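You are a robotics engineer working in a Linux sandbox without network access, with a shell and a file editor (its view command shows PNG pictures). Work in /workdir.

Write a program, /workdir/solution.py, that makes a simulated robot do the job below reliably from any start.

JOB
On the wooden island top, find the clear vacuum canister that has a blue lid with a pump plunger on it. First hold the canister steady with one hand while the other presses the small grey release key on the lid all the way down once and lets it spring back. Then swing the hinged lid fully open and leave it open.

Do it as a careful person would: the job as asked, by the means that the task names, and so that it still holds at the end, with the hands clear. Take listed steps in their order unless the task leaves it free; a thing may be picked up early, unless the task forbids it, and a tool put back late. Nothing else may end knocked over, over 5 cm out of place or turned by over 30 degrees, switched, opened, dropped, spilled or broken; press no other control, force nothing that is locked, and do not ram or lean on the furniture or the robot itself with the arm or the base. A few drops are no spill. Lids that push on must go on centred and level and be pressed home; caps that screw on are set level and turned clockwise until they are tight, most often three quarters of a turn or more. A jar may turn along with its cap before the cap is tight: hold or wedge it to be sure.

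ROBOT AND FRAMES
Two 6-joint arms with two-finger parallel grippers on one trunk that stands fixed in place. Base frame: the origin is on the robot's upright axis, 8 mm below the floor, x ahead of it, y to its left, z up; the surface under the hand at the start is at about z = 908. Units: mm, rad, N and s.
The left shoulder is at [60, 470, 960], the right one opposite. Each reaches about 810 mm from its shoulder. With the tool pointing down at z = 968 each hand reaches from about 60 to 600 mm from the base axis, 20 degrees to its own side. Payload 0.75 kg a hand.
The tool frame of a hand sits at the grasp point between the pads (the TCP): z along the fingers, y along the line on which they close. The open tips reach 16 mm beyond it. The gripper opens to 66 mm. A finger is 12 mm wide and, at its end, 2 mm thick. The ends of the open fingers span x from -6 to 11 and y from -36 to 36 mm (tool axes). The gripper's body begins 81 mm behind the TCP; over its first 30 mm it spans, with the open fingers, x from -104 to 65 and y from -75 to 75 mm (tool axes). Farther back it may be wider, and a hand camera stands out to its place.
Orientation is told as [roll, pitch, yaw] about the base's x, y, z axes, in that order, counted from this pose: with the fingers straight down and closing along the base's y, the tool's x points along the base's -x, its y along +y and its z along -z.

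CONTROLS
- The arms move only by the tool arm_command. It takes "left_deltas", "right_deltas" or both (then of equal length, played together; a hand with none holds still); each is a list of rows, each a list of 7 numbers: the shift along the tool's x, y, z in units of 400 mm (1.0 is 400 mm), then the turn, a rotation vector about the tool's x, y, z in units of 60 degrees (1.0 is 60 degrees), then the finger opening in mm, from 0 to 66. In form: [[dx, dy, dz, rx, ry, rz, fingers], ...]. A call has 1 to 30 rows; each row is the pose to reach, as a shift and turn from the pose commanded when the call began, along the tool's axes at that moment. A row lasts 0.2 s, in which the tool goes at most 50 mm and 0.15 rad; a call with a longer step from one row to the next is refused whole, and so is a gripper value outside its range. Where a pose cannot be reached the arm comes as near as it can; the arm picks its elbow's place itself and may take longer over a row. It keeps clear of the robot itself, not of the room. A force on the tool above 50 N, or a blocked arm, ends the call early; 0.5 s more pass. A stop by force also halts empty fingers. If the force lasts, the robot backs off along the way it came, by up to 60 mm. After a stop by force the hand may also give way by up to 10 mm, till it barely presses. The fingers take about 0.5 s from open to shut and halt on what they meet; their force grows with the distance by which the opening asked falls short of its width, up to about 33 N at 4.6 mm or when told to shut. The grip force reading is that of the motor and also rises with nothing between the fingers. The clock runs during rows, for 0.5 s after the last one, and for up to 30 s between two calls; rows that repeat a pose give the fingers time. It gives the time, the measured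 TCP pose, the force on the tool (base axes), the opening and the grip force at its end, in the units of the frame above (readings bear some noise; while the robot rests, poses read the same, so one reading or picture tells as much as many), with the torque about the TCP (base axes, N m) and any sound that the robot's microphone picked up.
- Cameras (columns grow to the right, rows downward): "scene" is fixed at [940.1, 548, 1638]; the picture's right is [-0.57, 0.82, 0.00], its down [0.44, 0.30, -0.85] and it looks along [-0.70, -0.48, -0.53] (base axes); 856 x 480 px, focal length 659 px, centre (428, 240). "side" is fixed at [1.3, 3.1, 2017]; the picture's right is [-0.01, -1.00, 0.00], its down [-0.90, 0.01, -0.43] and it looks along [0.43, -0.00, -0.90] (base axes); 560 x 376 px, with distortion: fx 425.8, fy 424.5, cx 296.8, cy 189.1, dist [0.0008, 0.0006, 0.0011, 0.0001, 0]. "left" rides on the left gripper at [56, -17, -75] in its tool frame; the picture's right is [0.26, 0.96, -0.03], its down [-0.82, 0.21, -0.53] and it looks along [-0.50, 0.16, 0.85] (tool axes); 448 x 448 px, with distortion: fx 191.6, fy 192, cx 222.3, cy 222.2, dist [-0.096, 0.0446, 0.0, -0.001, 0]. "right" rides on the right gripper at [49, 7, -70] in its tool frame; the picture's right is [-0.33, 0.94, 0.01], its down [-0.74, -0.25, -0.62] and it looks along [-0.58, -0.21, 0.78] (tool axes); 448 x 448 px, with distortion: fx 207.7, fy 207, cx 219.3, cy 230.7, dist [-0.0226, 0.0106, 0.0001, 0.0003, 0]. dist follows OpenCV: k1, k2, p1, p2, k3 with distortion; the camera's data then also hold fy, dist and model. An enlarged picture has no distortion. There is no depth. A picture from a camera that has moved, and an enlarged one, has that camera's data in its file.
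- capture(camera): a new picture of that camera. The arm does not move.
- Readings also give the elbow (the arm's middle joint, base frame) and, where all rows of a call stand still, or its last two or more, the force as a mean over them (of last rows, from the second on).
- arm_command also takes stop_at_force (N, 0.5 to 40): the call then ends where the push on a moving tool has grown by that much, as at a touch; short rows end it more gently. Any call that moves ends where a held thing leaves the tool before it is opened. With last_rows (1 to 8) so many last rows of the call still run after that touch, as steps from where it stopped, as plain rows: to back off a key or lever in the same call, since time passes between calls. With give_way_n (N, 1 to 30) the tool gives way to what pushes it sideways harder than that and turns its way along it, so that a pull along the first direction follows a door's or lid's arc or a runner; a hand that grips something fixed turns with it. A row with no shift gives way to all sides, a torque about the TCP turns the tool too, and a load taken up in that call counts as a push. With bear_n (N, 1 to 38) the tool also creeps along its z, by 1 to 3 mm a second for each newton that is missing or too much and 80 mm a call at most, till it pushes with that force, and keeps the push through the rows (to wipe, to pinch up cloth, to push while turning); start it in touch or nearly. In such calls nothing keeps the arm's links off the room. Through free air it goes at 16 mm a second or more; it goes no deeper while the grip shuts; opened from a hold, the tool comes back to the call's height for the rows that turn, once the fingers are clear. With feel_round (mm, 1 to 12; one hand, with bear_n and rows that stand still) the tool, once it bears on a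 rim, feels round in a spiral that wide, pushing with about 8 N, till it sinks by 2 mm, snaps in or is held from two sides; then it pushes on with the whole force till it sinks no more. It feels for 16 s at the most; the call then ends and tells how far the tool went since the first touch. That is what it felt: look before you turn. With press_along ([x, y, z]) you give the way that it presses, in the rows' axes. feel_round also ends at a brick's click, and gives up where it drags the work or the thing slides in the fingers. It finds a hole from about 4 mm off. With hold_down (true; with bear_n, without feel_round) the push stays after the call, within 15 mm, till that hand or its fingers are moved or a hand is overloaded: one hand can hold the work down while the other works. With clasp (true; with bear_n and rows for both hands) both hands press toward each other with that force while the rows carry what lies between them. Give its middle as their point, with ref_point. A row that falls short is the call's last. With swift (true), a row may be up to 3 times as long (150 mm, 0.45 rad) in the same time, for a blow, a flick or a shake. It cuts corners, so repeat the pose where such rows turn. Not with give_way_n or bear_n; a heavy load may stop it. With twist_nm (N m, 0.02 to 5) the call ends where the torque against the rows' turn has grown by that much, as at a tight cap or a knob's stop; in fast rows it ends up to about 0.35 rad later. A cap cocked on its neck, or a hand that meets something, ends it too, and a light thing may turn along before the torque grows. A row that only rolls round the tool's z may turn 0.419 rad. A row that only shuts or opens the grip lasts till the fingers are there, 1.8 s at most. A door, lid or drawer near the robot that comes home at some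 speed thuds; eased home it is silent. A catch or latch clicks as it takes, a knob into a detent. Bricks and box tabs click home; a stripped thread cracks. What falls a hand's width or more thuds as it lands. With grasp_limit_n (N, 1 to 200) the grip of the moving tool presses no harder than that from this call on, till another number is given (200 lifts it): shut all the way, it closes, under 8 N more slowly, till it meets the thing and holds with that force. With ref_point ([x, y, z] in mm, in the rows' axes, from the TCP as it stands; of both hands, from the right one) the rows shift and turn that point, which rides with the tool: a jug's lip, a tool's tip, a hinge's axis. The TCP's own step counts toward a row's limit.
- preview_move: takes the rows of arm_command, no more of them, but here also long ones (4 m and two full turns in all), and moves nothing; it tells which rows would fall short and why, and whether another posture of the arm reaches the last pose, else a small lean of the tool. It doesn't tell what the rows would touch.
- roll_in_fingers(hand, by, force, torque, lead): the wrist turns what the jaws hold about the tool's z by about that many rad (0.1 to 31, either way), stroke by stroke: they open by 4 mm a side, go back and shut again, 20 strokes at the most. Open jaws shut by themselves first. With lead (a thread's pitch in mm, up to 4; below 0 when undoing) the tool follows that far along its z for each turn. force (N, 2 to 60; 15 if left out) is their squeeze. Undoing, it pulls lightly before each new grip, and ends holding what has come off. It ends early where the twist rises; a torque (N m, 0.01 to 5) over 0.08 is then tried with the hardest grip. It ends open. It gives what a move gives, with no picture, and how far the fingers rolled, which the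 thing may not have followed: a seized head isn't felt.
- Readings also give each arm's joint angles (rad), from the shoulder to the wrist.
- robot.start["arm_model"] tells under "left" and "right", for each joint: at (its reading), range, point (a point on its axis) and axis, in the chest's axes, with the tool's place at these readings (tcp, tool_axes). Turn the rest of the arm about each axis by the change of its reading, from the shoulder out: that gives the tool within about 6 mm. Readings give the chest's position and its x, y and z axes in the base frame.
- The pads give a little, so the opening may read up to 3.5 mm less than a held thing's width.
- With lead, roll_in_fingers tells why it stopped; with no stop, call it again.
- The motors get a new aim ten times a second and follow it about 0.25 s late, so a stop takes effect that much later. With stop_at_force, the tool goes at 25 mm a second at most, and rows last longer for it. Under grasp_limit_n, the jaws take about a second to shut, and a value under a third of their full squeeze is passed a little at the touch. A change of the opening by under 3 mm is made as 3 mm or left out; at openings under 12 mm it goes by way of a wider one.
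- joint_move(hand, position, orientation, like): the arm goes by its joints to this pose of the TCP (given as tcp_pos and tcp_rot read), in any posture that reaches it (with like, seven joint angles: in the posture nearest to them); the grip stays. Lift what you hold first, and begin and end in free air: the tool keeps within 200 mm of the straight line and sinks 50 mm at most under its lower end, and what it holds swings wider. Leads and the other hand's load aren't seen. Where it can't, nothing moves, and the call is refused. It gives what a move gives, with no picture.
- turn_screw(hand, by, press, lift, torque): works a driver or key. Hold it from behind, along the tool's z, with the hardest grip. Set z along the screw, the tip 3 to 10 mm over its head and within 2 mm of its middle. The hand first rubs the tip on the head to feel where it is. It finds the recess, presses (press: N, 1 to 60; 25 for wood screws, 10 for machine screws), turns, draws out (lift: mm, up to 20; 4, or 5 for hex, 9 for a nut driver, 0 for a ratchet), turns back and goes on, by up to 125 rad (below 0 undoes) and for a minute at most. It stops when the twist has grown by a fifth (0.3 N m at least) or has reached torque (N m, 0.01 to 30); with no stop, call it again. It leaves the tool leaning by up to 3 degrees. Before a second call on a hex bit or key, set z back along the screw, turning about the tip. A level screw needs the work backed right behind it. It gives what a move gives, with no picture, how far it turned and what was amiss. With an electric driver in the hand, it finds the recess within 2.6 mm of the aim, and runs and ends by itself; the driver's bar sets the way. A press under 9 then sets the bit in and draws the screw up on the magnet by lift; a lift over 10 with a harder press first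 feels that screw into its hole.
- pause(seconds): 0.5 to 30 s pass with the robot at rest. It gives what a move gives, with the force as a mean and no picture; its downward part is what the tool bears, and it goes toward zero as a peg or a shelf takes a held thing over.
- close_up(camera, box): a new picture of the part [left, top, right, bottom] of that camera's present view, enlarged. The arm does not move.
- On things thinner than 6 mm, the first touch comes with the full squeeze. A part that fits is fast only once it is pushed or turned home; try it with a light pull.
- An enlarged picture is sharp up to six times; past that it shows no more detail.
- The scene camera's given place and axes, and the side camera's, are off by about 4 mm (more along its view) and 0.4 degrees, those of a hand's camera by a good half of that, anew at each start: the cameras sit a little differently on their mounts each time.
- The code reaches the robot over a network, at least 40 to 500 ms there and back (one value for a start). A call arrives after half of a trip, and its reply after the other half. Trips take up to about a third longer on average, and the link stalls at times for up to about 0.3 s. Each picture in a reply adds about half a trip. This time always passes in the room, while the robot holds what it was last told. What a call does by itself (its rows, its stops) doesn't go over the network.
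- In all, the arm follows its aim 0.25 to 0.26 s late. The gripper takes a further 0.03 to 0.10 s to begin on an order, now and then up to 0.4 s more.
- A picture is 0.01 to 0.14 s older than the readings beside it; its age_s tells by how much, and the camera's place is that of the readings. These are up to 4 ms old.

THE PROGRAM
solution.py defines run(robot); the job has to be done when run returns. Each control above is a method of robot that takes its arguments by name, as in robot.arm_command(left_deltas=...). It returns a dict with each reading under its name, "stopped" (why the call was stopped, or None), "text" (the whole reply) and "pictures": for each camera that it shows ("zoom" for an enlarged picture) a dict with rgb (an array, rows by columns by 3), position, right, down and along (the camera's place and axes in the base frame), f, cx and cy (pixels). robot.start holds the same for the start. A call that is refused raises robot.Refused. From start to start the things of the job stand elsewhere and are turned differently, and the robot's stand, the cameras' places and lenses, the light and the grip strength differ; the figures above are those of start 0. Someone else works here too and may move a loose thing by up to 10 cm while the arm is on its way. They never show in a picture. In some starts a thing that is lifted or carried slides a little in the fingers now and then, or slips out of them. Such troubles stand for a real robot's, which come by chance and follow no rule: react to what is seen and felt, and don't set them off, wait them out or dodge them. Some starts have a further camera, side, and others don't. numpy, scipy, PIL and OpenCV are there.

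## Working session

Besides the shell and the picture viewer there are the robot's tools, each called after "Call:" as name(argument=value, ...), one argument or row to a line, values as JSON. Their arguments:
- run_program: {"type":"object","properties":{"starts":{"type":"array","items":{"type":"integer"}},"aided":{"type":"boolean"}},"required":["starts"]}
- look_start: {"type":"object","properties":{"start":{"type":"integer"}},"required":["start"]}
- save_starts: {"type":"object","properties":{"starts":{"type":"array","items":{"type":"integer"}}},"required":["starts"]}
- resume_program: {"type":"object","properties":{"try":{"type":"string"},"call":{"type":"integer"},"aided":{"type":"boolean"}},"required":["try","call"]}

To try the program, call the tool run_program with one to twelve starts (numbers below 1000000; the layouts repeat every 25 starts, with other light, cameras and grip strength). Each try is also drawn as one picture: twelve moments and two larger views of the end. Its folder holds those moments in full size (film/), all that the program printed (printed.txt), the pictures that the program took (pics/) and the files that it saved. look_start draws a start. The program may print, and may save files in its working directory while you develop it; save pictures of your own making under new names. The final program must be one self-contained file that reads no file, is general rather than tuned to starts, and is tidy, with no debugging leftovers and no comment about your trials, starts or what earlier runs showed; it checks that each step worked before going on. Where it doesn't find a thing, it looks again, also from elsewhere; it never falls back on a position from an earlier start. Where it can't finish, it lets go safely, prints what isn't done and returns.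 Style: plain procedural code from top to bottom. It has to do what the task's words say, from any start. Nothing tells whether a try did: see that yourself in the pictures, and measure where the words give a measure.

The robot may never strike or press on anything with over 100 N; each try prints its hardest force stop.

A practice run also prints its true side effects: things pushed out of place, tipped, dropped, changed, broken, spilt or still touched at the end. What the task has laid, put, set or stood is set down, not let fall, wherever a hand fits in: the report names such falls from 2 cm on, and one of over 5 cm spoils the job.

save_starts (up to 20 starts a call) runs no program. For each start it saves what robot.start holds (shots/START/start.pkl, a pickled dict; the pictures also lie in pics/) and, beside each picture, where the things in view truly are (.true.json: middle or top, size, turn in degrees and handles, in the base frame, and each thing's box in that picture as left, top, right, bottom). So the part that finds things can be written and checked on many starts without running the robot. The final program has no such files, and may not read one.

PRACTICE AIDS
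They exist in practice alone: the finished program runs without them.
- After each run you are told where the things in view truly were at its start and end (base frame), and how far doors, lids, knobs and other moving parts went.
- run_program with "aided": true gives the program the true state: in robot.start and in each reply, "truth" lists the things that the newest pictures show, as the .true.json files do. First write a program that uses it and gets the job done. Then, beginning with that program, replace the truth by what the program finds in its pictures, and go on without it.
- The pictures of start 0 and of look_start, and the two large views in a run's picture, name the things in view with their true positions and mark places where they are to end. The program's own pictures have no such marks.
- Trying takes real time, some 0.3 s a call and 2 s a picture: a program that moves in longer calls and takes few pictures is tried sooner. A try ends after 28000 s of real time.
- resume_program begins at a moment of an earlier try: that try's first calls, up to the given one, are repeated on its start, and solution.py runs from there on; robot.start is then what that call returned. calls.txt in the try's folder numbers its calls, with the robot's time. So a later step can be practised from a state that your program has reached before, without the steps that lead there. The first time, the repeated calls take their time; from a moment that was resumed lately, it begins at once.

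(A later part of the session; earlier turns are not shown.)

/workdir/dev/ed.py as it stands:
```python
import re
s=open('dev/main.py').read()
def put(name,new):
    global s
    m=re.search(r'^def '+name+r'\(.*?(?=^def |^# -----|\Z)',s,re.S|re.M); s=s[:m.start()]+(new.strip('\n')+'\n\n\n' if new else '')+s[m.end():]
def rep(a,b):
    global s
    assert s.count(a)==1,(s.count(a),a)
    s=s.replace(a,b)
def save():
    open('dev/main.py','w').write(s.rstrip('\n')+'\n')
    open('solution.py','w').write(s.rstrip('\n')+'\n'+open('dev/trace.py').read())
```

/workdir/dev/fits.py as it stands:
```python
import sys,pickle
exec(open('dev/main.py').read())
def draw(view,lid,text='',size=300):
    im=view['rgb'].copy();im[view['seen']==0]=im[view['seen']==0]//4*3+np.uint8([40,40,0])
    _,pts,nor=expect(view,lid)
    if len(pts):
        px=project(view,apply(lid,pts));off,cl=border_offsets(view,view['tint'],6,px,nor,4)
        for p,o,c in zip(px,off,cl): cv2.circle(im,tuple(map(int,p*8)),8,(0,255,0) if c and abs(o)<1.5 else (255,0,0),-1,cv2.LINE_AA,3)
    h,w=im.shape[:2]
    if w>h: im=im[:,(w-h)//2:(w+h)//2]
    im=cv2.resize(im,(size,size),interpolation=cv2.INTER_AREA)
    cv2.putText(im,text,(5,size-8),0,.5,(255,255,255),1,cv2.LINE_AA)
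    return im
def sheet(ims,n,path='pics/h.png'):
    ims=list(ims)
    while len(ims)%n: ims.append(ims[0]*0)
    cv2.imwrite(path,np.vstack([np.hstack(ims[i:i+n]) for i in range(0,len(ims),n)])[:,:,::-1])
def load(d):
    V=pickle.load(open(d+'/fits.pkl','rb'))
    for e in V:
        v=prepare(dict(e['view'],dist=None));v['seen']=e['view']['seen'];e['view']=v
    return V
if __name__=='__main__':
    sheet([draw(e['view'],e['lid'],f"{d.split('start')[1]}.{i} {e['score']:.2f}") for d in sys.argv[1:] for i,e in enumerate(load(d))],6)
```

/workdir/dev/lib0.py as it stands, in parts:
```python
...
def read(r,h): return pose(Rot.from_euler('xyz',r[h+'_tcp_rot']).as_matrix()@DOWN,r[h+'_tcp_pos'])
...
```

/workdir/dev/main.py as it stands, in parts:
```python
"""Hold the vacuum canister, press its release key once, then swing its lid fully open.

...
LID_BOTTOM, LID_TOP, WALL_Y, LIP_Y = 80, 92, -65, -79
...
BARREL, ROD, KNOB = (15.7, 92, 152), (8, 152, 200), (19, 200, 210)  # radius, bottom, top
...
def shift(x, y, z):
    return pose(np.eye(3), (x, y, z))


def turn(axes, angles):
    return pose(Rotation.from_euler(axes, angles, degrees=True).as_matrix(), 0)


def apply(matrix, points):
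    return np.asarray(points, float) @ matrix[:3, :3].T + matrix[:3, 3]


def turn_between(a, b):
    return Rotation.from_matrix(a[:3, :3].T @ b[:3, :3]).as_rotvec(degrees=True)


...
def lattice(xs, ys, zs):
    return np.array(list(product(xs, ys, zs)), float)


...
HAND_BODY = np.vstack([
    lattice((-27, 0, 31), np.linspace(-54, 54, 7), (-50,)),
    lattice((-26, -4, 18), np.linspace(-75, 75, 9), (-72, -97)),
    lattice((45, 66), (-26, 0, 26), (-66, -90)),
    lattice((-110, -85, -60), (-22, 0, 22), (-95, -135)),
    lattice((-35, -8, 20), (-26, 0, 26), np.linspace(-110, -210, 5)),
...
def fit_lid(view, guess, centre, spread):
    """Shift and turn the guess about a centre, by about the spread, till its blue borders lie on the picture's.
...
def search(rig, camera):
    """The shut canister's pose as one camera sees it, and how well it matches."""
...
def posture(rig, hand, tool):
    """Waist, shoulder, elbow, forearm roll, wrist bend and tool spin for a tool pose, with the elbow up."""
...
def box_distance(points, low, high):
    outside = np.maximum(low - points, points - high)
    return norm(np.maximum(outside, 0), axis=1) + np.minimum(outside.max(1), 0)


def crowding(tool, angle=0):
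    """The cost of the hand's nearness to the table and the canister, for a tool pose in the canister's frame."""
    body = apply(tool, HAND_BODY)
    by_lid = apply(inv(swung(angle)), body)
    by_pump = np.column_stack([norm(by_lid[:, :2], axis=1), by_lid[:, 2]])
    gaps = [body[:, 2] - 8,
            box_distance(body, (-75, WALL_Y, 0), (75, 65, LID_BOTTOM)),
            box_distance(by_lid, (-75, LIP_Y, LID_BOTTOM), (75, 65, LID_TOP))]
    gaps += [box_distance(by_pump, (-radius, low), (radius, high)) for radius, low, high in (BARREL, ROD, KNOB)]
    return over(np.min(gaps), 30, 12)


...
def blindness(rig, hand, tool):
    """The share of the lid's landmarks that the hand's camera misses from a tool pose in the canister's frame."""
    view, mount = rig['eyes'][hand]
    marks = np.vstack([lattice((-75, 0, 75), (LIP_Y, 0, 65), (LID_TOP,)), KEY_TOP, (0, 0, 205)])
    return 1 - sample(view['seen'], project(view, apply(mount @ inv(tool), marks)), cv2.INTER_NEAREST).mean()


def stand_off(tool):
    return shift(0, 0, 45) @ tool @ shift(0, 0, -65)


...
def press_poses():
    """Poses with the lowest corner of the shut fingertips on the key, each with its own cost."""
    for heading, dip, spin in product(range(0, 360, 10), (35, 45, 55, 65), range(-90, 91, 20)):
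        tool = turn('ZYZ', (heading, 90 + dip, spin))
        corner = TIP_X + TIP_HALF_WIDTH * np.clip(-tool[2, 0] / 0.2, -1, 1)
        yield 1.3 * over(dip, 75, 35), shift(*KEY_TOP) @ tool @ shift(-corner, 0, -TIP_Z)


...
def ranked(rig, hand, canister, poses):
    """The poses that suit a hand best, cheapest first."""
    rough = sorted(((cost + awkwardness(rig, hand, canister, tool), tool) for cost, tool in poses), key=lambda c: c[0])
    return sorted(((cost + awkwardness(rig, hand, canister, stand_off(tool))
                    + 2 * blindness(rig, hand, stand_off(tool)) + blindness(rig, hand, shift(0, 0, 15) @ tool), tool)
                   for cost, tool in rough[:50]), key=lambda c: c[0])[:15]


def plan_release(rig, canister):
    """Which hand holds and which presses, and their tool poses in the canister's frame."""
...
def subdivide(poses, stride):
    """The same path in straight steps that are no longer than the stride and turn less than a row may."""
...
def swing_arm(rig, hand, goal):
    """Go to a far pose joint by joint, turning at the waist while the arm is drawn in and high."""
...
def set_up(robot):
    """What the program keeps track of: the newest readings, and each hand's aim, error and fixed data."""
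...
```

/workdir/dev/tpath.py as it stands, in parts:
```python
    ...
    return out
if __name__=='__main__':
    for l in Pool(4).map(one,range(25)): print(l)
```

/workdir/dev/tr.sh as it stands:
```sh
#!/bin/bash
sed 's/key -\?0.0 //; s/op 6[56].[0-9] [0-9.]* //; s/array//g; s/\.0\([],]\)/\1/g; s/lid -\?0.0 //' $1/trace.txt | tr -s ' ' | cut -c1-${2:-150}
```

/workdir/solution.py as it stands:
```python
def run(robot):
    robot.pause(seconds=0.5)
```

```bash
cd /workdir && python3 - <<'E'
exec(open('dev/ed.py').read())
rep("lattice((-27, 0, 31), np.linspace(-54, 54, 7), (-50,))","lattice((-27, 0, 31), np.linspace(-30, 30, 5), (-50,))")
rep("product(range(0, 360, 10), (35, 45, 55, 65), range(-90, 91, 20))","product(np.arange(0, 360, 7.5), (30, 37, 45, 55, 65), range(-170, 180, 20))")
rep("rough[:50]), key=lambda c: c[0])[:15]","rough[:120]), key=lambda c: c[0])[:20]")
save()
E
cat > dev/t9.py <<'E'
import json,pickle,types,time,sys
from multiprocessing import Pool
exec(open('dev/main.py').read())
np.set_printoptions(suppress=True,linewidth=200)
def gap(tool):
    b=apply(tool,HAND_BODY);p=np.column_stack([norm(b[:,:2],axis=1),b[:,2]])
    return round(min(box_distance(p,(-r,l),(r,h)).min() for r,l,h in (BARREL,ROD,KNOB))),round(box_distance(b,(-75,-79,0),(75,65,92)).min()),round(b[:,2].min())
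def one(i):
    global follow
    s=pickle.load(open(f'shots/{i%25}/start.pkl','rb'));rig=set_up(types.SimpleNamespace(start=s))
    c=[t for t in json.load(open(f'shots/{i%25}/pics/000_scene.true.json'))['things'] if t['name']=='vacuum canister'][0]
    C=shift(*(np.array(c['centre'])-[0,0,40]))@turn('z',c['yaw'])
    if i>=25:
        r=np.random.default_rng(i);C=shift(*r.normal(0,25,2),0)@C@turn('z',r.normal(0,10))
    t0=time.time();cost,ho,H,pr,P=plan_release(rig,C);dt=time.time()-t0
    e=Rotation.from_matrix(P[:3,:3]).as_euler('ZYZ',True)-[0,90,0]
    got=[];follow=lambda rig,hand,w,st: got.append(w)
    swing_arm(rig,pr,stand_off(C@P));g=min(gap(inv(C)@t)[0] for t in subdivide(got[-1],15))
    g2=min(gap(t)[0] for t in subdivide([stand_off(P),shift(0,0,18)@P,P],8))
    hh=norm(np.vstack([apply(P,HAND_BODY),apply(stand_off(P),HAND_BODY)])[:,None]-apply(H,HAND_BODY),axis=2).min()
    return cost,f"{i} {C[:2,3].round()} {cost:.1f} {pr[0]} {e.round()} gap {gap(P)} path {g} {g2} hands {hh:.0f} elbow {posture(rig,pr,C@P)[2]:.0f} {posture(rig,pr,C@stand_off(P))[2]:.0f} blind {blindness(rig,pr,stand_off(P)):.2f} {blindness(rig,pr,shift(0,0,18)@P):.2f} {dt:.0f}s"
if __name__=='__main__':
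    R=Pool(4).map(one,range(int(sys.argv[1])))
    for i,(c,l) in enumerate(R):
        if i<25 or c>5: print(l)
E
OMP_NUM_THREADS=1 python3 dev/t9.py 100
```

```text
0 [474.  55.] 1.9 l [112.  55. -10.] gap (41, 48, 130) path 104 41 hands 79 elbow 77 69 blind 0.00 0.18 7s
1 [442. -52.] 1.7 l [128.  55.  10.] gap (44, 48, 130) path 106 44 hands 105 elbow 59 51 blind 0.00 0.27 6s
2 [516.  55.] 2.5 r [165.  45.  10.] gap (60, 47, 112) path 120 60 hands 100 elbow 57 57 blind 0.09 0.18 6s
3 [481.  16.] 2.2 r [165.  55. -70.] gap (30, 52, 127) path 108 30 hands 110 elbow 64 57 blind 0.09 0.36 7s
4 [500.  36.] 1.5 l [128.  55.  10.] gap (44, 48, 130) path 106 44 hands 105 elbow 72 65 blind 0.00 0.27 7s
5 [501.  32.] 2.2 r [ 98.  45. 150.] gap (44, 42, 102) path 113 44 hands 100 elbow 56 55 blind 0.00 0.18 7s
6 [466.  83.] 2.2 l [128.  55.  10.] gap (44, 48, 130) path 106 44 hands 95 elbow 85 77 blind 0.09 0.27 7s
7 [ 470. -106.] 2.2 l [142.  45. -10.] gap (64, 41, 112) path 123 64 hands 103 elbow 56 55 blind 0.00 0.18 7s
8 [474. -54.] 1.7 l [128.  55.  90.] gap (32, 46, 127) path 110 32 hands 85 elbow 60 54 blind 0.00 0.18 8s
9 [436. -33.] 2.1 r [ 97.  55. 150.] gap (28, 48, 128) path 100 28 hands 82 elbow 72 63 blind 0.00 0.36 7s
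10 [515.  23.] 1.9 l [112.  55. -10.] gap (41, 48, 130) path 104 41 hands 79 elbow 65 58 blind 0.00 0.18 7s
11 [478.  18.] 2.4 r [120.  55. -10.] gap (43, 48, 130) path 107 43 hands 75 elbow 57 48 blind 0.09 0.45 5s
12 [475. -59.] 4.3 r [ 37.  45. -10.] gap (18, 23, 112) path 63 12 hands 90 elbow 60 57 blind 0.45 0.64 7s
13 [449.  -8.] 3.5 r [ 60.  45. 150.] gap (21, 31, 102) path 84 17 hands 95 elbow 60 58 blind 0.18 0.55 6s
14 [396.  74.] 3.8 l [-135.   45.   10.] gap (30, 33, 112) path 79 29 hands 93 elbow 67 58 blind 0.18 0.55 7s
15 [476. -13.] 2.2 r [ 90.  45. 130.] gap (36, 42, 108) path 107 36 hands 97 elbow 69 66 blind 0.00 0.36 7s
16 [453. 112.] 1.4 l [150.  65.  10.] gap (28, 57, 146) path 95 28 hands 68 elbow 83 71 blind 0.00 0.27 7s
17 [448.  14.] 2.8 r [ 75.  45. 150.] gap (30, 38, 102) path 97 30 hands 91 elbow 61 58 blind 0.18 0.45 7s
18 [529. 207.] 8.1 l [-98.  37. 170.] gap (12, 23, 76) path 56 6 hands 116 elbow 50 41 blind 0.45 0.55 7s
19 [530.  14.] 3.0 l [75. 45. 10.] gap (37, 41, 112) path 94 36 hands 74 elbow 66 65 blind 0.09 0.18 7s
20 [460. -18.] 1.7 r [113.  55. -30.] gap (40, 47, 129) path 104 40 hands 111 elbow 70 62 blind 0.00 0.27 7s
21 [451. -51.] 3.9 r [ 60.  45. -50.] gap (25, 35, 115) path 85 25 hands 86 elbow 57 50 blind 0.36 0.45 6s
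22 [500. -73.] 2.6 r [165.  55.  10.] gap (43, 53, 130) path 106 43 hands 97 elbow 74 66 blind 0.00 0.18 7s
23 [523.  35.] 2.1 l [128.  55.  70.] gap (32, 45, 127) path 110 32 hands 89 elbow 63 55 blind 0.00 0.27 8s
24 [485. -60.] 1.9 l [135.  55. -10.] gap (46, 47, 130) path 109 46 hands 87 elbow 53 46 blind 0.00 0.18 7s
43 [535. 224.] 12.3 l [-98.  37. 170.] gap (12, 23, 76) path 56 6 hands 121 elbow 42 27 blind 0.45 0.55 7s
68 [576. 229.] 31.5 l [-98.  37. 170.] gap (12, 23, 76) path 56 6 hands 116 elbow 39 30 blind 0.45 0.55 7s
93 [557. 187.] 7.2 l [-98.  37. 170.] gap (12, 23, 76) path 56 6 hands 103 elbow 49 46 blind 0.45 0.55 3s
```

```bash
cd /workdir && python3 - <<'E'
exec(open('dev/ed.py').read())
rep('''            box_distance(by_lid, (-75, LIP_Y, LID_BOTTOM), (75, 65, LID_TOP))]
    gaps += [box_distance(by_pump, (-radius, low), (radius, high)) for radius, low, high in (BARREL, ROD, KNOB)]
''','''            box_distance(by_lid, (-75, LIP_Y, LID_BOTTOM), (75, 65, LID_TOP)),
            box_distance(by_pump, (-KNOB[0], LID_TOP), (KNOB[0], KNOB[2])) - 7]
''')
save()
E
OMP_NUM_THREADS=1 python3 dev/t9.py 100 | awk '$1==12||$1==13||$1==14||$1==17||$1==18||$1==21||$1==3||$1==9||$1>24'
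```

```text
3 [481.  16.] 2.3 r [172.  55.  10.] gap (40, 54, 130) path 103 40 hands 114 elbow 62 55 blind 0.09 0.36 6s
9 [436. -33.] 2.2 r [ 90.  45. 150.] gap (40, 42, 102) path 108 40 hands 86 elbow 84 81 blind 0.00 0.27 7s
12 [475. -59.] 4.5 r [ 53.  37. -30.] gap (31, 20, 97) path 83 31 hands 109 elbow 60 58 blind 0.36 0.55 7s
13 [449.  -8.] 3.7 r [ 60.  37. -30.] gap (38, 25, 97) path 91 38 hands 87 elbow 68 68 blind 0.27 0.55 7s
14 [396.  74.] 4.4 l [-135.   37.   10.] gap (36, 24, 98) path 86 36 hands 106 elbow 73 67 blind 0.18 0.55 6s
17 [448.  14.] 2.9 r [ 75.  45. 150.] gap (30, 38, 102) path 97 30 hands 91 elbow 61 58 blind 0.18 0.45 7s
18 [529. 207.] 17.2 l [-105.   30.  170.] gap (24, 15, 57) path 66 21 hands 136 elbow 44 33 blind 0.55 0.55 7s
21 [451. -51.] 4.2 r [ 60.  45. -50.] gap (25, 35, 115) path 85 25 hands 86 elbow 57 50 blind 0.36 0.45 6s
43 [535. 224.] 33.5 l [-98.  30. 170.] gap (17, 14, 57) path 58 17 hands 127 elbow 46 36 blind 0.45 0.36 7s
68 [576. 229.] 46.2 l [-105.   30.  170.] gap (24, 15, 57) path 66 21 hands 136 elbow 32 19 blind 0.55 0.55 7s
93 [557. 187.] 15.8 l [-105.   30.  170.] gap (24, 15, 57) path 66 21 hands 121 elbow 46 42 blind 0.55 0.55 4s
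```

Call:
run_program(
  starts=[20,24,26,43,16,5,12,14],
  aided=true,
)

```text
start 20: the program ran to its end; ended at 266 s after 187 calls; force stops 0; side effects: none; picture: runs/025_start20/film.png
truly, at the start (base frame, mm): vacuum canister middle [460.0, -18.0, 939.0], turned -50.0 degrees; vacuum release key middle [461.0, -82.0, 994.0], slid to -0.0 (shut 0.0, open 3.0); vacuum canister lid middle [455.0, -22.0, 987.0], turned to -0.0 degrees (shut 0.0, open 100.0); green shaker lid middle [704.0, -455.0, 1091.0], turned -83.0 degrees; green shaker bottle middle [704.0, -455.0, 982.0], turned -83.0 degrees
truly, at the end (base frame, mm): vacuum canister middle [483.0, 4.0, 939.0], turned -54.0 degrees; vacuum release key middle [589.0, 19.0, 1089.0], slid to -0.0 (shut 0.0, open 3.0); vacuum canister lid middle [549.0, 52.0, 1057.0], turned to 100.0 degrees (shut 0.0, open 100.0); green shaker lid middle [704.0, -455.0, 1091.0], turned -83.0 degrees; green shaker bottle middle [704.0, -455.0, 982.0], turned -83.0 degrees
truly, parts that move: vacuum release key slides from 0 (shut) to 3 (open) mm: -0 at the start, -0 to 3 on the way, -0 at the end; vacuum canister lid turns from 0 (shut) to 100 (open) degrees: -0 at the start, -0 to 100 on the way, 100 at the end; vacuum pump plunger slides from 0 (shut) to 40 (open) mm: -0 at the start, -0 to -0 on the way, -0 at the end; island left drawer slides from 0 (shut) to 300 (open) mm: 0 at the start, 0 to 0 on the way, 0 at the end
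The lid is still in its catch, so its lip gets a tap.
The lid is still in its catch, so its lip gets a tap.
Done: the key was pressed and the lid stands open by 100 degrees.

start 24: the program ran to its end; ended at 188 s after 159 calls; force stops 0; side effects: none; picture: runs/025_start24/film.png
truly, at the start (base frame, mm): vacuum canister middle [485.0, -60.0, 932.0], turned 179.0 degrees; vacuum release key middle [435.0, -19.0, 987.0], slid to -0.0 (shut 0.0, open 3.0); vacuum canister lid middle [485.0, -54.0, 980.0], turned to -0.0 degrees (shut 0.0, open 100.0); green shaker lid middle [718.0, -415.0, 1083.0], turned -86.0 degrees
truly, at the end (base frame, mm): vacuum canister middle [488.0, -51.0, 932.0], turned 177.0 degrees; vacuum release key middle [433.0, -143.0, 1082.0], slid to -0.0 (shut 0.0, open 3.0); vacuum canister lid middle [483.0, -132.0, 1049.0], turned to 100.0 degrees (shut 0.0, open 100.0); vacuum pump plunger middle [479.0, -229.0, 1026.0], slid to -0.0 (shut 0.0, open 40.0); green shaker lid middle [718.0, -415.0, 1083.0], turned -86.0 degrees
truly, parts that move: vacuum release key slides from 0 (shut) to 3 (open) mm: -0 at the start, -0 to 3 on the way, -0 at the end; vacuum canister lid turns from 0 (shut) to 100 (open) degrees: -0 at the start, -0 to 100 on the way, 100 at the end; vacuum pump plunger slides from 0 (shut) to 40 (open) mm: -0 at the start, -0 to -0 on the way, -0 at the end; island left drawer slides from 0 (shut) to 300 (open) mm: 0 at the start, 0 to 0 on the way, 0 at the end
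The lid is still in its catch, so its lip gets a tap.
Done: the key was pressed and the lid stands open by 100 degrees.

start 26: the program ran to its end; ended at 211 s after 182 calls; force stops 0; side effects: none; picture: runs/025_start26/film.png
truly, at the start (base frame, mm): vacuum canister middle [442.0, -52.0, 943.0], turned -169.0 degrees; vacuum release key middle [385.0, -23.0, 998.0], slid to -0.0 (shut 0.0, open 3.0); vacuum canister lid middle [441.0, -46.0, 991.0], turned to -0.0 degrees (shut 0.0, open 100.0); kitchen scale tare button middle [519.0, -520.0, 922.0], slid to -0.0 (shut 0.0, open 2.0); green shaker lid middle [588.0, -286.0, 1095.0], turned -120.0 degrees; green shaker bottle middle [588.0, -286.0, 986.0], turned -120.0 degrees; kitchen scale middle [611.0, -475.0, 912.0], turned -96.0 degrees; island right drawer middle [434.0, -471.0, 760.0], slid to 0.0 (shut 0.0, open 300.0); orange half middle [526.0, -752.0, 921.0], turned -96.0 degrees; juice glass middle [643.0, -644.0, 946.0], turned -96.0 degrees; vacuum pump plunger middle [442.0, -52.0, 1090.0], slid to -0.0 (shut 0.0, open 40.0)
truly, at the end (base frame, mm): vacuum canister middle [442.0, -54.0, 943.0], turned -169.0 degrees; vacuum release key middle [411.0, -156.0, 1093.0], slid to -0.0 (shut 0.0, open 3.0); vacuum canister lid middle [458.0, -134.0, 1061.0], turned to 100.0 degrees (shut 0.0, open 100.0); vacuum pump plunger middle [477.0, -229.0, 1037.0], slid to -0.0 (shut 0.0, open 40.0); kitchen scale tare button middle [519.0, -520.0, 922.0], slid to -0.0 (shut 0.0, open 2.0); green shaker lid middle [588.0, -286.0, 1095.0], turned -120.0 degrees; green shaker bottle middle [588.0, -286.0, 986.0], turned -120.0 degrees; kitchen scale middle [611.0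, -475.0, 912.0], turned -96.0 degrees; island right drawer middle [434.0, -471.0, 760.0], slid to 0.0 (shut 0.0, open 300.0); orange half middle [526.0, -752.0, 921.0], turned -96.0 degrees; juice glass middle [643.0, -644.0, 946.0], turned -96.0 degrees
truly, parts that move: vacuum release key slides from 0 (shut) to 3 (open) mm: -0 at the start, -0 to 3 on the way, -0 at the end; vacuum canister lid turns from 0 (shut) to 100 (open) degrees: -0 at the start, -0 to 100 on the way, 100 at the end; kitchen scale tare button slides from 0 (shut) to 2 (open) mm: -0 at the start, -0 to -0 on the way, -0 at the end; island right drawer slides from 0 (shut) to 300 (open) mm: 0 at the start, 0 to 0 on the way, 0 at the end; vacuum pump plunger slides from 0 (shut) to 40 (open) mm: -0 at the start, -0 to -0 on the way, -0 at the end; island left drawer slides from 0 (shut) to 300 (open) mm: 0 at the start, 0 to 0 on the way, 0 at the end
The lid is still in its catch, so its lip gets a tap.
The lid is still in its catch, so its lip gets a tap.
Done: the key was pressed and the lid stands open by 100 degrees.

start 43: the program ran to its end; ended at 354 s after 168 calls; force stops 0; side effects: vacuum box lid was not taken as far as it goes; picture: runs/025_start43/film.png
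truly, at the start (base frame, mm): vacuum canister middle [529.0, 207.0, 935.0], turned 13.0 degrees; vacuum release key middle [586.0, 179.0, 990.0], slid to -0.0 (shut 0.0, open 3.0); vacuum canister lid middle [530.0, 201.0, 983.0], turned to -0.0 degrees (shut 0.0, open 100.0); vacuum pump plunger middle [529.0, 207.0, 1082.0], slid to -0.0 (shut 0.0, open 40.0)
truly, at the end (base frame, mm): vacuum canister middle [529.0, 207.0, 935.0], turned 13.0 degrees; vacuum release key middle [586.0, 179.0, 990.0], slid to -0.0 (shut 0.0, open 3.0); vacuum canister lid middle [530.0, 201.0, 983.0], turned to -0.0 degrees (shut 0.0, open 100.0); vacuum pump plunger middle [529.0, 207.0, 1082.0], slid to -0.0 (shut 0.0, open 40.0)
truly, parts that move: vacuum release key slides from 0 (shut) to 3 (open) mm: -0 at the start, -0 to -0 on the way, -0 at the end; vacuum canister lid turns from 0 (shut) to 100 (open) degrees: -0 at the start, -0 to -0 on the way, -0 at the end; vacuum pump plunger slides from 0 (shut) to 40 (open) mm: -0 at the start, -0 to -0 on the way, -0 at the end; island left drawer slides from 0 (shut) to 300 (open) mm: 0 at the start, 0 to 0 on the way, 0 at the end
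This step did not work: the left hand does not see the lid where it was
This step did not work: the left hand does not see the lid where it was
This step did not work: the left hand does not see the lid where it was
This step did not work: the left hand does not see the lid where it was
This step did not work: the left hand does not see the lid where it was
This step did not work: the left hand does not see the lid where it was
Not done: the key is not pressed and the lid is not open.

start 16: the program ran to its end; ended at 117 s after 104 calls; force stops 0; side effects: none; picture: runs/025_start16/film.png
truly, at the start (base frame, mm): vacuum canister middle [453.0, 112.0, 934.0], turned 158.0 degrees; vacuum release key middle [421.0, 167.0, 989.0], slid to -0.0 (shut 0.0, open 3.0); vacuum canister lid middle [455.0, 117.0, 982.0], turned to -0.0 degrees (shut 0.0, open 100.0); vacuum pump plunger middle [453.0, 112.0, 1081.0], slid to -0.0 (shut 0.0, open 40.0); green shaker lid middle [632.0, -400.0, 1086.0], turned -91.0 degrees; green shaker bottle middle [632.0, -400.0, 977.0], turned -91.0 degrees; kitchen scale tare button middle [581.0, -654.0, 913.0], slid to -0.0 (shut 0.0, open 2.0)
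truly, at the end (base frame, mm): vacuum canister middle [453.0, 112.0, 934.0], turned 158.0 degrees; vacuum release key middle [372.0, 43.0, 1084.0], slid to -0.0 (shut 0.0, open 3.0); vacuum canister lid middle [423.0, 36.0, 1052.0], turned to 100.0 degrees (shut 0.0, open 100.0); green shaker lid middle [632.0, -400.0, 1086.0], turned -91.0 degrees; vacuum pump plunger middle [388.0, -54.0, 1029.0], slid to -0.0 (shut 0.0, open 40.0); green shaker bottle middle [632.0, -400.0, 977.0], turned -91.0 degrees; kitchen scale tare button middle [581.0, -654.0, 913.0], slid to -0.0 (shut 0.0, open 2.0)
truly, parts that move: vacuum release key slides from 0 (shut) to 3 (open) mm: -0 at the start, -0 to 3 on the way, -0 at the end; vacuum canister lid turns from 0 (shut) to 100 (open) degrees: -0 at the start, -0 to 100 on the way, 100 at the end; vacuum pump plunger slides from 0 (shut) to 40 (open) mm: -0 at the start, -0 to -0 on the way, -0 at the end; kitchen scale tare button slides from 0 (shut) to 2 (open) mm: -0 at the start, -0 to -0 on the way, -0 at the end; island left drawer slides from 0 (shut) to 300 (open) mm: 0 at the start, 0 to 0 on the way, 0 at the end
Done: the key was pressed and the lid stands open by 100 degrees.

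start 5: the program ran to its end; ended at 189 s after 162 calls; force stops 0; side effects: none; picture: runs/025_start5/film.png
truly, at the start (base frame, mm): vacuum canister middle [501.0, 32.0, 933.0], turned -32.0 degrees; vacuum release key middle [523.0, -28.0, 988.0], slid to -0.0 (shut 0.0, open 3.0); vacuum canister lid middle [498.0, 27.0, 981.0], turned to -0.0 degrees (shut 0.0, open 100.0); green shaker lid middle [673.0, -454.0, 1085.0], turned -91.0 degrees; green shaker bottle middle [673.0, -454.0, 976.0], turned -91.0 degrees
truly, at the end (base frame, mm): vacuum canister middle [507.0, 46.0, 933.0], turned -39.0 degrees; vacuum release key middle [605.0, 89.0, 1083.0], slid to -0.0 (shut 0.0, open 3.0); vacuum canister lid middle [558.0, 110.0, 1051.0], turned to 100.0 degrees (shut 0.0, open 100.0); green shaker lid middle [673.0, -454.0, 1085.0], turned -91.0 degrees; green shaker bottle middle [673.0, -454.0, 976.0], turned -91.0 degrees; vacuum pump plunger middle [618.0, 185.0, 1028.0], slid to -0.0 (shut 0.0, open 40.0)
truly, parts that move: vacuum release key slides from 0 (shut) to 3 (open) mm: -0 at the start, -0 to 3 on the way, -0 at the end; vacuum canister lid turns from 0 (shut) to 100 (open) degrees: -0 at the start, -0 to 100 on the way, 100 at the end; vacuum pump plunger slides from 0 (shut) to 40 (open) mm: -0 at the start, -0 to -0 on the way, -0 at the end; island left drawer slides from 0 (shut) to 300 (open) mm: 0 at the start, 0 to 0 on the way, 0 at the end
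The lid is still in its catch, so its lip gets a tap.
Done: the key was pressed and the lid stands open by 100 degrees.

start 12: the program ran to its end; ended at 199 s after 169 calls; force stops 0; side effects: none; picture: runs/025_start12/film.png
truly, at the start (base frame, mm): vacuum canister middle [475.0, -59.0, 940.0], turned 25.0 degrees; vacuum release key middle [537.0, -74.0, 995.0], slid to -0.0 (shut 0.0, open 3.0); vacuum canister lid middle [477.0, -64.0, 989.0], turned to -0.0 degrees (shut 0.0, open 100.0); green shaker lid middle [576.0, -529.0, 1092.0], turned -97.0 degrees; green shaker bottle middle [576.0, -529.0, 983.0], turned -97.0 degrees; powder scoop middle [590.0, -391.0, 908.0], turned -91.0 degrees; protein tub lid middle [703.0, -559.0, 1016.0], turned -97.0 degrees
truly, at the end (base frame, mm): vacuum canister middle [478.0, -65.0, 940.0], turned 26.0 degrees; vacuum release key middle [481.0, 42.0, 1090.0], slid to -0.0 (shut 0.0, open 3.0); vacuum canister lid middle [442.0, 8.0, 1058.0], turned to 100.0 degrees (shut 0.0, open 100.0); green shaker lid middle [576.0, -529.0, 1092.0], turned -97.0 degrees; green shaker bottle middle [576.0, -529.0, 983.0], turned -97.0 degrees; powder scoop middle [590.0, -391.0, 908.0], turned -91.0 degrees; vacuum pump plunger middle [399.0, 95.0, 1035.0], slid to -0.0 (shut 0.0, open 40.0); protein tub lid middle [703.0, -559.0, 1016.0], turned -97.0 degrees
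truly, parts that move: vacuum release key slides from 0 (shut) to 3 (open) mm: -0 at the start, -0 to 3 on the way, -0 at the end; vacuum canister lid turns from 0 (shut) to 100 (open) degrees: -0 at the start, -0 to 100 on the way, 100 at the end; vacuum pump plunger slides from 0 (shut) to 40 (open) mm: -0 at the start, -0 to -0 on the way, -0 at the end; island left drawer slides from 0 (shut) to 300 (open) mm: 0 at the start, 0 to 0 on the way, 0 at the end
The lid is still in its catch, so its lip gets a tap.
Done: the key was pressed and the lid stands open by 100 degrees.

start 14: the program ran to its end; ended at 275 s after 177 calls; force stops 0; side effects: none; picture: runs/025_start14/film.png
truly, at the start (base frame, mm): vacuum canister middle [396.0, 74.0, 949.0], turned 46.0 degrees; vacuum release key middle [459.0, 82.0, 1004.0], slid to -0.0 (shut 0.0, open 3.0); vacuum canister lid middle [400.0, 69.0, 997.0], turned to -0.0 degrees (shut 0.0, open 100.0); green shaker lid middle [592.0, -493.0, 1101.0], turned -94.0 degrees; green shaker bottle middle [592.0, -493.0, 992.0], turned -94.0 degrees; powder scoop middle [600.0, -355.0, 917.0], turned -88.0 degrees; vacuum pump plunger middle [396.0, 74.0, 1097.0], slid to -0.0 (shut 0.0, open 40.0); protein tub lid middle [721.0, -517.0, 1025.0], turned -94.0 degrees
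truly, at the end (base frame, mm): vacuum canister middle [400.0, 67.0, 949.0], turned 47.0 degrees; vacuum release key middle [364.0, 168.0, 1099.0], slid to -0.0 (shut 0.0, open 3.0); vacuum canister lid middle [340.0, 123.0, 1067.0], turned to 100.0 degrees (shut 0.0, open 100.0); green shaker lid middle [592.0, -493.0, 1101.0], turned -94.0 degrees; vacuum pump plunger middle [269.0, 188.0, 1044.0], slid to -0.0 (shut 0.0, open 40.0); green shaker bottle middle [592.0, -493.0, 992.0], turned -94.0 degrees; powder scoop middle [600.0, -355.0, 917.0], turned -88.0 degrees; protein tub lid middle [721.0, -517.0, 1025.0], turned -94.0 degrees
truly, parts that move: vacuum release key slides from 0 (shut) to 3 (open) mm: -0 at the start, -0 to 3 on the way, -0 at the end; vacuum canister lid turns from 0 (shut) to 100 (open) degrees: -0 at the start, -0 to 100 on the way, 100 at the end; vacuum pump plunger slides from 0 (shut) to 40 (open) mm: -0 at the start, -0 to -0 on the way, -0 at the end; island left drawer slides from 0 (shut) to 300 (open) mm: 0 at the start, 0 to 0 on the way, 0 at the end
The lid is still in its catch, so its lip gets a tap.
Done: the key was pressed and the lid stands open by 99 degrees.
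```

```bash
cd /workdir && dev/tr.sh runs/025_start43 130 | grep -B2 "sight left" | head -12; cat > dev/mv.py <<'E'
import re,sys,numpy as np
for d in sys.argv[1:]:
    last=None;print('==',d)
    for n,l in enumerate(open(d+'/trace.txt')):
        m=re.search(r'lid \S+ \[([^\]]*)\] (\S+)',l)
        if 'sight' in l: s=l.strip()
        if m and not l.startswith('#'):
            p=np.array([float(x) for x in m.group(1).split(',')])[:2]
            if last is not None and np.linalg.norm(p-last)>2.9: print(n,re.sub(r'\s+',' ',re.sub(r'op.*?lid','lid',l))[:125],'|',re.sub(r'\s+',' ',s)[6:])
            last=p
E
python3 dev/mv.py runs/025_start20 runs/025_start5; cat > dev/t5.py <<'E'
exec(open('dev/fits.py').read().split("if __name__")[0])
V=[e for e in load('runs/025_start43') if e['spread'][3]==4]
W=[e for e in load('runs/025_start20') if e['spread'][3]==4]
sheet([draw(e['view'],e['lid'],f"{e['score']:.2f}",400) for e in V[2:5]+W[5:8]],3)
E
python3 dev/t5.py
```

```text
41.4 l settle<come_n 1 [ 66.7 9.4 166.7] F [19 -1 1] op 0.0 25.4 [529, 207, 935] 13.0 0 
42.6 l settle<come_n 2 [ 64.2 11.1 180.1] F [ 4 -1 -7] op 0.0 25.3 [529, 207, 935] 13.0 0 
 sight left 6 0.15 E [0. 0. 0.] [0. 0. 0.]
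--
98.9 l swing_<come_n 23 [ 65.6 9.9 184. ] F [-29 4 -8] op 0.0 25.2 [529, 207, 935] 13.0 0 
100.0 l settle<come_n 1 [ 66.6 10.3 171.2] F [27 -2 6] op 0.0 24.9 [529, 207, 935] 13.0 0 
 sight left 11 0.18 E [0. 0. 0.] [0. 0. 0.]
--
158.8 l swing_<come_n 23 [ 66.4 12.7 182. ] F [-29 3 -9] op 0.0 25.0 [529, 207, 935] 13.0 0 
159.8 l settle<come_n 1 [ 66.3 11.5 174.7] F [24 -2 7] op 0.0 26.0 [529, 207, 935] 13.0 0 
 sight left 16 0.18 E [0. 0. 0.] [0. 0. 0.]
--
== runs/025_start20
92 128.9 l lower<set_li 1 [-45.3 -74.4 79.4] [-46.4 -46. 139.1] F [-1 -2 4] lid -0.0 [464.0, -12.0, 939.0] -52.0 0  | left 11 0.66 E [12.5 1.8 5. ] [-1.7 5.8 3.9]
112 159.1 r settle<tap_li 3 [ 18.8 -68.4 34.2] [ 18.5 -40.2 94. ] F [-2 0 6] lid -0.0 [468.0, -9.0, 939.0] -51.0 0  | right 15 0.92 E [ 5.9 -22.3 15.8] [-1.9 3.4 4.2]
139 199.1 r settle<tap_li 3 [ 19.9 -69.1 34.7] [ 19.4 -41.1 94.6] F [-2 2 5] lid -0.0 [471.0, -6.0, 939.0] -50.0 0  | right 19 0.91 E [ 5.8 -22.4 16.4] [-1.9 3.4 4.3]
170 243.3 l settle<reach_ 2 [-43.3 -77.2 62.3] [-43.1 -49.2 122.2] F [-1 -4 -9] lid 2.6 [479.0, 0.0, 939.0] -52.0 0  | left 23 0.67 E [-19.1 3.6 17.6] [0.7 4.8 1.4]
== runs/025_start5
95 110.5 r lower<set_li 1 [-47.3 -71.9 80. ] [-47.6 -54. 143.2] F [1 3 2] lid -0.0 [504.0, 41.0, 933.0] -36.0 0  | right 11 0.77 E [10.1 6.8 5.6] [ 3.2 -0.6 -0.5]
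148 174.2 l carry_<swing_ 9 [-45.4 -55.5 133.4] [-45.1 -27.7 193.2] F [ -2 0 -10] lid 24.2 [506.0, 45.0, 933.0] -38.0 0  | left 19 0.77 E [-5.7 0.6 -2.5] [ 3.7 1.4 -7.6]
```

View /workdir/pics/h.png

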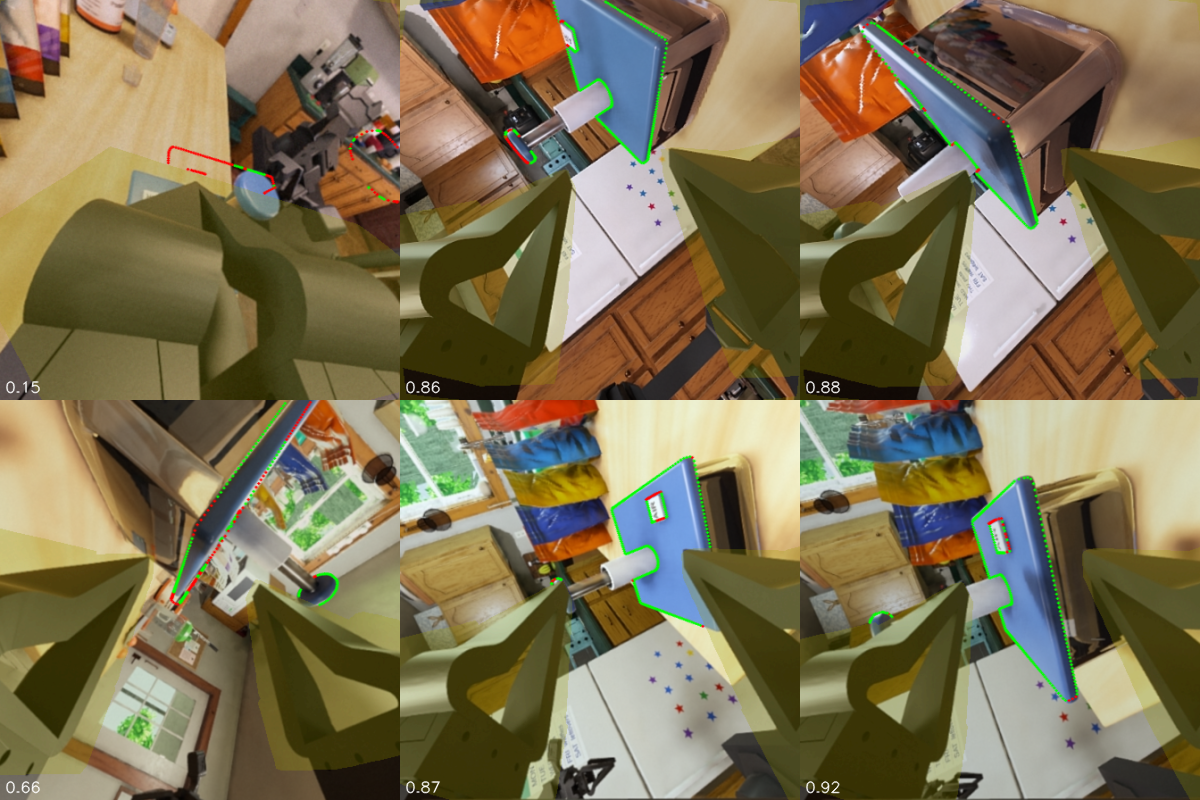

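```bash
cd /workdir && dev/tr.sh runs/025_start20 135 | grep -n "" | sed -n '103,116p;158,176p'
```

```text
103:## measure_lid [(([464.4, -15.3, 917.8]), -51.5), -0.61] [0.93, 0.99] ('true', -0, [464, -12, 939], -52, 0)
104:## plan_tap [1.15, (([ 12.5, -67. , 110.8]), -13.6), 'right'] [0.93, 0.99] ('true', -0, [464, -12, 939], -52, 0)
105:150.2 r swing_<come_n 25 [ 4.9 -123.3 144.7] [ 3.9 -95.3 204.3] F [-1 2 5] [464, -12, 939] -52.0 0 
106:151.2 r settle<come_n 1 [ 2.3 -123.5 141.3] [ 2.2 -94.9 200.5] F [ 3 12 0] [464, -12, 939] -52.0 0 
107: sight right 14 0.87 E [ 4.5 -16.1 11.1] [-2.4 2.2 3.7]
108:154.0 r settle<come_n 8 [ 18.6 -98.4 73.9] [ 18.6 -71.3 133.9] F [0 2 5] [464, -12, 939] -52.0 0 
109:155.0 r settle<come_n 1 [ 20.3 -97.5 69.5] [ 20.5 -69.7 129.1] F [ -7 -10 0] [464, -12, 939] -52.0 0 
110: sight right 15 0.92 E [ 5.9 -22.3 15.8] [-1.9 3.4 4.2]
111:156.3 r settle<come_n 1 [ 21.8 -97.9 70.5] [ 22. -70. 130.1] F [ -6 -12 0] [464, -12, 939] -52.0 0 
112:157.7 r settle<reach_ 3 [ 18.9 -74.6 61.3] [ 18.5 -46.7 120.9] F [ -7 -10 2] [464, -12, 939] -52.0 0 
113:159.1 r settle<tap_li 3 [ 18.8 -68.4 34.2] [ 18.5 -40.2 94. ] F [-2 0 6] [468, -9, 939] -51.0 0 
114:160.5 r tap_li 2 [ 18.9 -68.2 34.2] [ 19.2 -39.9 93.9] F [-4 -2 -5] [468, -9, 939] -51.0 0 
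115:161.7 r tap_li 2 [ 19. -66.4 84. ] [ 20.3 -38.2 143.8] F [ 4 7 -1] [468, -8, 942] -51.0 2 
116:162.8 r lower<set_li 1 [ 19.3 -68.5 79.8] [ 20.5 -40.3 139.6] F [ 7 14 -7] lid 0.1 [467, -9, 940] -51.0 1 
158:218.9 r rise<clear_ 5 [ 19.3 -66.1 84.2] [ 20.6 -39.6 144.1] F [-1 1 -5] lid 2.8 [472, -5, 939] -50.0 0 
159:220.7 r rise<clear_ 5 [ 20.2 -66.8 96.9] [ 21.5 -39. 156.9] F [-1 2 -9] lid 7.5 [472, -5, 939] -50.0 0 
160:222.7 r clear_ 6 [ 3.8 -124. 173.5] [ 5.2 -97. 233.5] F [ 2 0 -8] lid 2.6 [472, -5, 939] -50.0 0 
161:228.8 r swing_<clear_ 26 [ 276.5 -442.6 223.2] [ 224.8 -401.9 224.8] F [ 2 1 -6] lid 2.6 [472, -5, 939] -50.0 0 
162:## measure_lid [(([471.3, -10.3, 921. ]), -50.3), 1.97] [0.93, 0.95] ('true', 2.6, [472, -5, 939], -50, 0)
163:## plan_lift [1.3, 'left', (-45, 25, 45, 180, 0, 0)] [0.93, 0.95] ('true', 2.6, [472, -5, 939], -50, 0)
164:234.7 l swing_<come_n 18 [ -93.9 -112.8 141.7] [-93.1 -86.1 202.1] F [-4 16 -2] lid 2.6 [472, -5, 939] -50.0 0 
165:235.7 l settle<come_n 1 [ -88.9 -111. 144.7] [-89.4 -83. 204.6] F [-4 14 -2] lid 2.6 [472, -5, 939] -50.0 0 
166: sight left 22 0.87 E [ 3.6 0.1 15.2] [2. 2. 2.]
167:238.6 l settle<come_n 8 [-45.4 -98.9 75.7] [-44.9 -71.2 135.7] F [-5 16 1] lid 2.6 [472, -5, 939] -50.0 0 
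168: sight left 23 0.67 E [-19.1 3.6 17.6] [0.7 4.8 1.4]
169:240.7 l settle<come_n 2 [ -44.4 -100.7 77.1] [-44.9 -72.7 137. ] F [-1 0 5] lid 2.6 [472, -5, 939] -50.0 0 
170:242.1 l settle<reach_ 3 [-46.1 -85.4 56. ] [-44.6 -57.5 115.9] F [ 1 -17 -3] lid 2.6 [473, -5, 939] -51.0 0 
171:243.3 l settle<reach_ 2 [-43.3 -77.2 62.3] [-43.1 -49.2 122.2] F [-1 -4 -9] lid 2.6 [479, 0, 939] -52.0 0 
172:244.3 l settle<reach_ 1 [-45.4 -75.7 67.2] [-45.8 -47.9 127.1] F [ 6 -20 -5] lid 2.6 [480, 1, 939] -53.0 0 
173:245.3 l settle<swing_ 1 [-45.5 -71.5 71.9] [-45.4 -43.4 131.7] F [ 2 -20 -4] lid 2.6 [482, 3, 939] -54.0 0 
174:247.9 l carry_<swing_ 9 [-43.5 -54.8 136.7] [-43.3 -27.1 196.7] F [-2 -2 -9] lid 24.4 [483, 4, 939] -54.0 0 
175:## measure_lid [(([482.8, 7. , 901.4]), -53.8), 23.76] [0.88, 0.84] ('true', 24.4, [483, 4, 939], -54, 0)
176:254.4 l carry_<swing_ 24 [-46.1 65.8 206.8] [-46.2 94.8 266.2] F [ 10 -17 2] lid 93.1 [483, 4, 939] -54.0 0 
```

```bash
cd /workdir && cat > dev/t5.py <<'E'
exec(open('dev/fits.py').read().split("if __name__")[0])
import glob
from multiprocessing import Pool
def one(d):
    try: V=load(d)
    except Exception: return []
    R=[]
    for a,e in zip(V,V[1:]):
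        if e['spread'][3]==4 and a['spread'][3]==4 and norm(a['centre'][:3,3]-e['centre'][:3,3])<130 and norm(turn_between(a['centre'],e['centre']))<20:
            eye=apply(inv(e['guess']),e['view']['position']);tip=apply(e['centre'],(0,0,16))
            j=apply(inv(e['lid']),tip)-apply(inv(e['guess']),tip)
            l2,s2=fit_lid(e['view'],e['guess'],e['centre'],(4,4,4,2,2,2))
            R.append((eye[2],e['score'],norm(j),s2,norm(apply(inv(l2),tip)-apply(inv(e['lid']),tip)),a['score']))
    return R
R=np.array(sum(Pool(4).map(one,sorted(glob.glob('runs/02[015]_*'))),[]))
np.set_printoptions(suppress=True,precision=2,linewidth=200)
for lo,hi in ((0,100),(100,110),(110,120),(120,130),(130,150),(150,300)):
    r=R[(R[:,0]>=lo)&(R[:,0]<hi)]
    if len(r): print(lo,hi,len(r),'score min/med',r[:,1].min().round(2),np.median(r[:,1]).round(2),'jump med/max',np.median(r[:,2]).round(1),r[:,2].max().round(1),'tight score min',r[:,3].min().round(2),'diff max',r[:,4].max().round(1))
print('first',np.sort(R[:,5])[:10])
E
OMP_NUM_THREADS=1 python3 dev/t5.py
```

```text
0 100 7 score min/med 0.66 0.72 jump med/max 12.8 29.7 tight score min 0.17 diff max 30.4
100 110 13 score min/med 0.74 0.88 jump med/max 4.0 24.6 tight score min 0.01 diff max 23.2
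110 120 7 score min/med 0.7 0.78 jump med/max 11.2 28.2 tight score min 0.14 diff max 29.2
120 130 12 score min/med 0.73 0.93 jump med/max 6.3 13.1 tight score min 0.66 diff max 2.8
130 150 49 score min/med 0.69 0.82 jump med/max 3.8 21.1 tight score min 0.47 diff max 17.6
150 300 28 score min/med 0.66 0.88 jump med/max 4.1 18.2 tight score min 0.15 diff max 17.2
first [0.73 0.75 0.75 0.77 0.77 0.77 0.77 0.77 0.77 0.78]
```

```bash
cd /workdir && python3 - <<'E'
s=open('dev/t5.py').read()
s=s.replace("            eye=apply","            E=inv(a['centre'])@a['guess']@inv(a['lid'])@a['centre'];e=dict(e,guess=e['centre']@inv(e['centre']@E)@a['guess'])\n            eye=apply")
s=s.replace("print('first'","print(R[(R[:,2]>10)|(R[:,4]>3)|(R[:,3]<0.6)])\nprint('first'")
open('dev/t5.py','w').write(s)
E
OMP_NUM_THREADS=1 python3 dev/t5.py
```

```text
0 100 9 score min/med 0.66 0.72 jump med/max 4.9 23.2 tight score min 0.4 diff max 24.7
100 110 11 score min/med 0.77 0.89 jump med/max 3.4 4.8 tight score min 0.69 diff max 2.9
110 120 4 score min/med 0.77 0.82 jump med/max 3.0 11.2 tight score min 0.74 diff max 3.4
120 130 12 score min/med 0.73 0.93 jump med/max 5.9 7.5 tight score min 0.52 diff max 8.0
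130 150 51 score min/med 0.69 0.82 jump med/max 3.6 17.5 tight score min 0.5 diff max 15.1
150 300 29 score min/med 0.66 0.88 jump med/max 4.1 8.3 tight score min 0.66 diff max 5.2
[[ 96.13   0.72   5.84   0.4    3.76   0.83]
 [ 96.96   0.77   4.89   0.75   3.89   0.75]
 [136.06   0.75  17.5    0.72  15.09   0.9 ]
 [173.79   0.83   8.26   0.9    5.17   0.78]
 [ 85.82   0.74   8.45   0.58   5.68   0.9 ]
 [112.13   0.8   11.21   0.74   3.37   0.93]
 [139.16   0.69   8.9    0.5    7.13   0.89]
 [120.89   0.87   5.89   0.52   8.02   0.85]
 [161.63   0.79   5.81   0.76   3.69   0.83]
 [ 97.58   0.66   8.78   0.54   9.04   0.83]
 [ 96.88   0.67  23.24   0.56  24.66   0.87]
 [136.31   0.78  17.01   0.71  14.07   0.87]]
first [0.73 0.75 0.75 0.77 0.77 0.77 0.77 0.77 0.77 0.78]
```

```bash
cd /workdir && python3 - <<'E'
s=open('dev/t5.py').read()
s=s.replace("            R.append((eye[2]","            if eye[2]>100 and (norm(j)>10 or s2<0.55): print(d,e['line'],j.round(1));cv2.imwrite(f'pics/j_{d[5:]}_{e[\"line\"]}.png',np.vstack([draw(e['view'],l,f'{d[-2:]} {t}',260) for l,t in ((e['lid'],'used'),(l2,'tight'))])[:,:,::-1])\n            R.append((eye[2]")
s=s.split("np.set_printoptions")[0]+"cv2.imwrite('pics/h.png',np.hstack([cv2.imread(f) for f in sorted(glob.glob('pics/j_*'))]))"
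open('dev/t10.py','w').write(s)
E
OMP_NUM_THREADS=1 python3 dev/t10.py
```

```text
runs/021_start24 7 [ 8.6 14.3  5.3]
runs/021_start46 8 [-10.8   2.9   0.7]
runs/025_start24 7 [ 8.4 13.9  5. ]
runs/025_start12 26 [-2.9 -5.4  6.5]
runs/025_start12 149 [-3.1  2.9  4.1]
```

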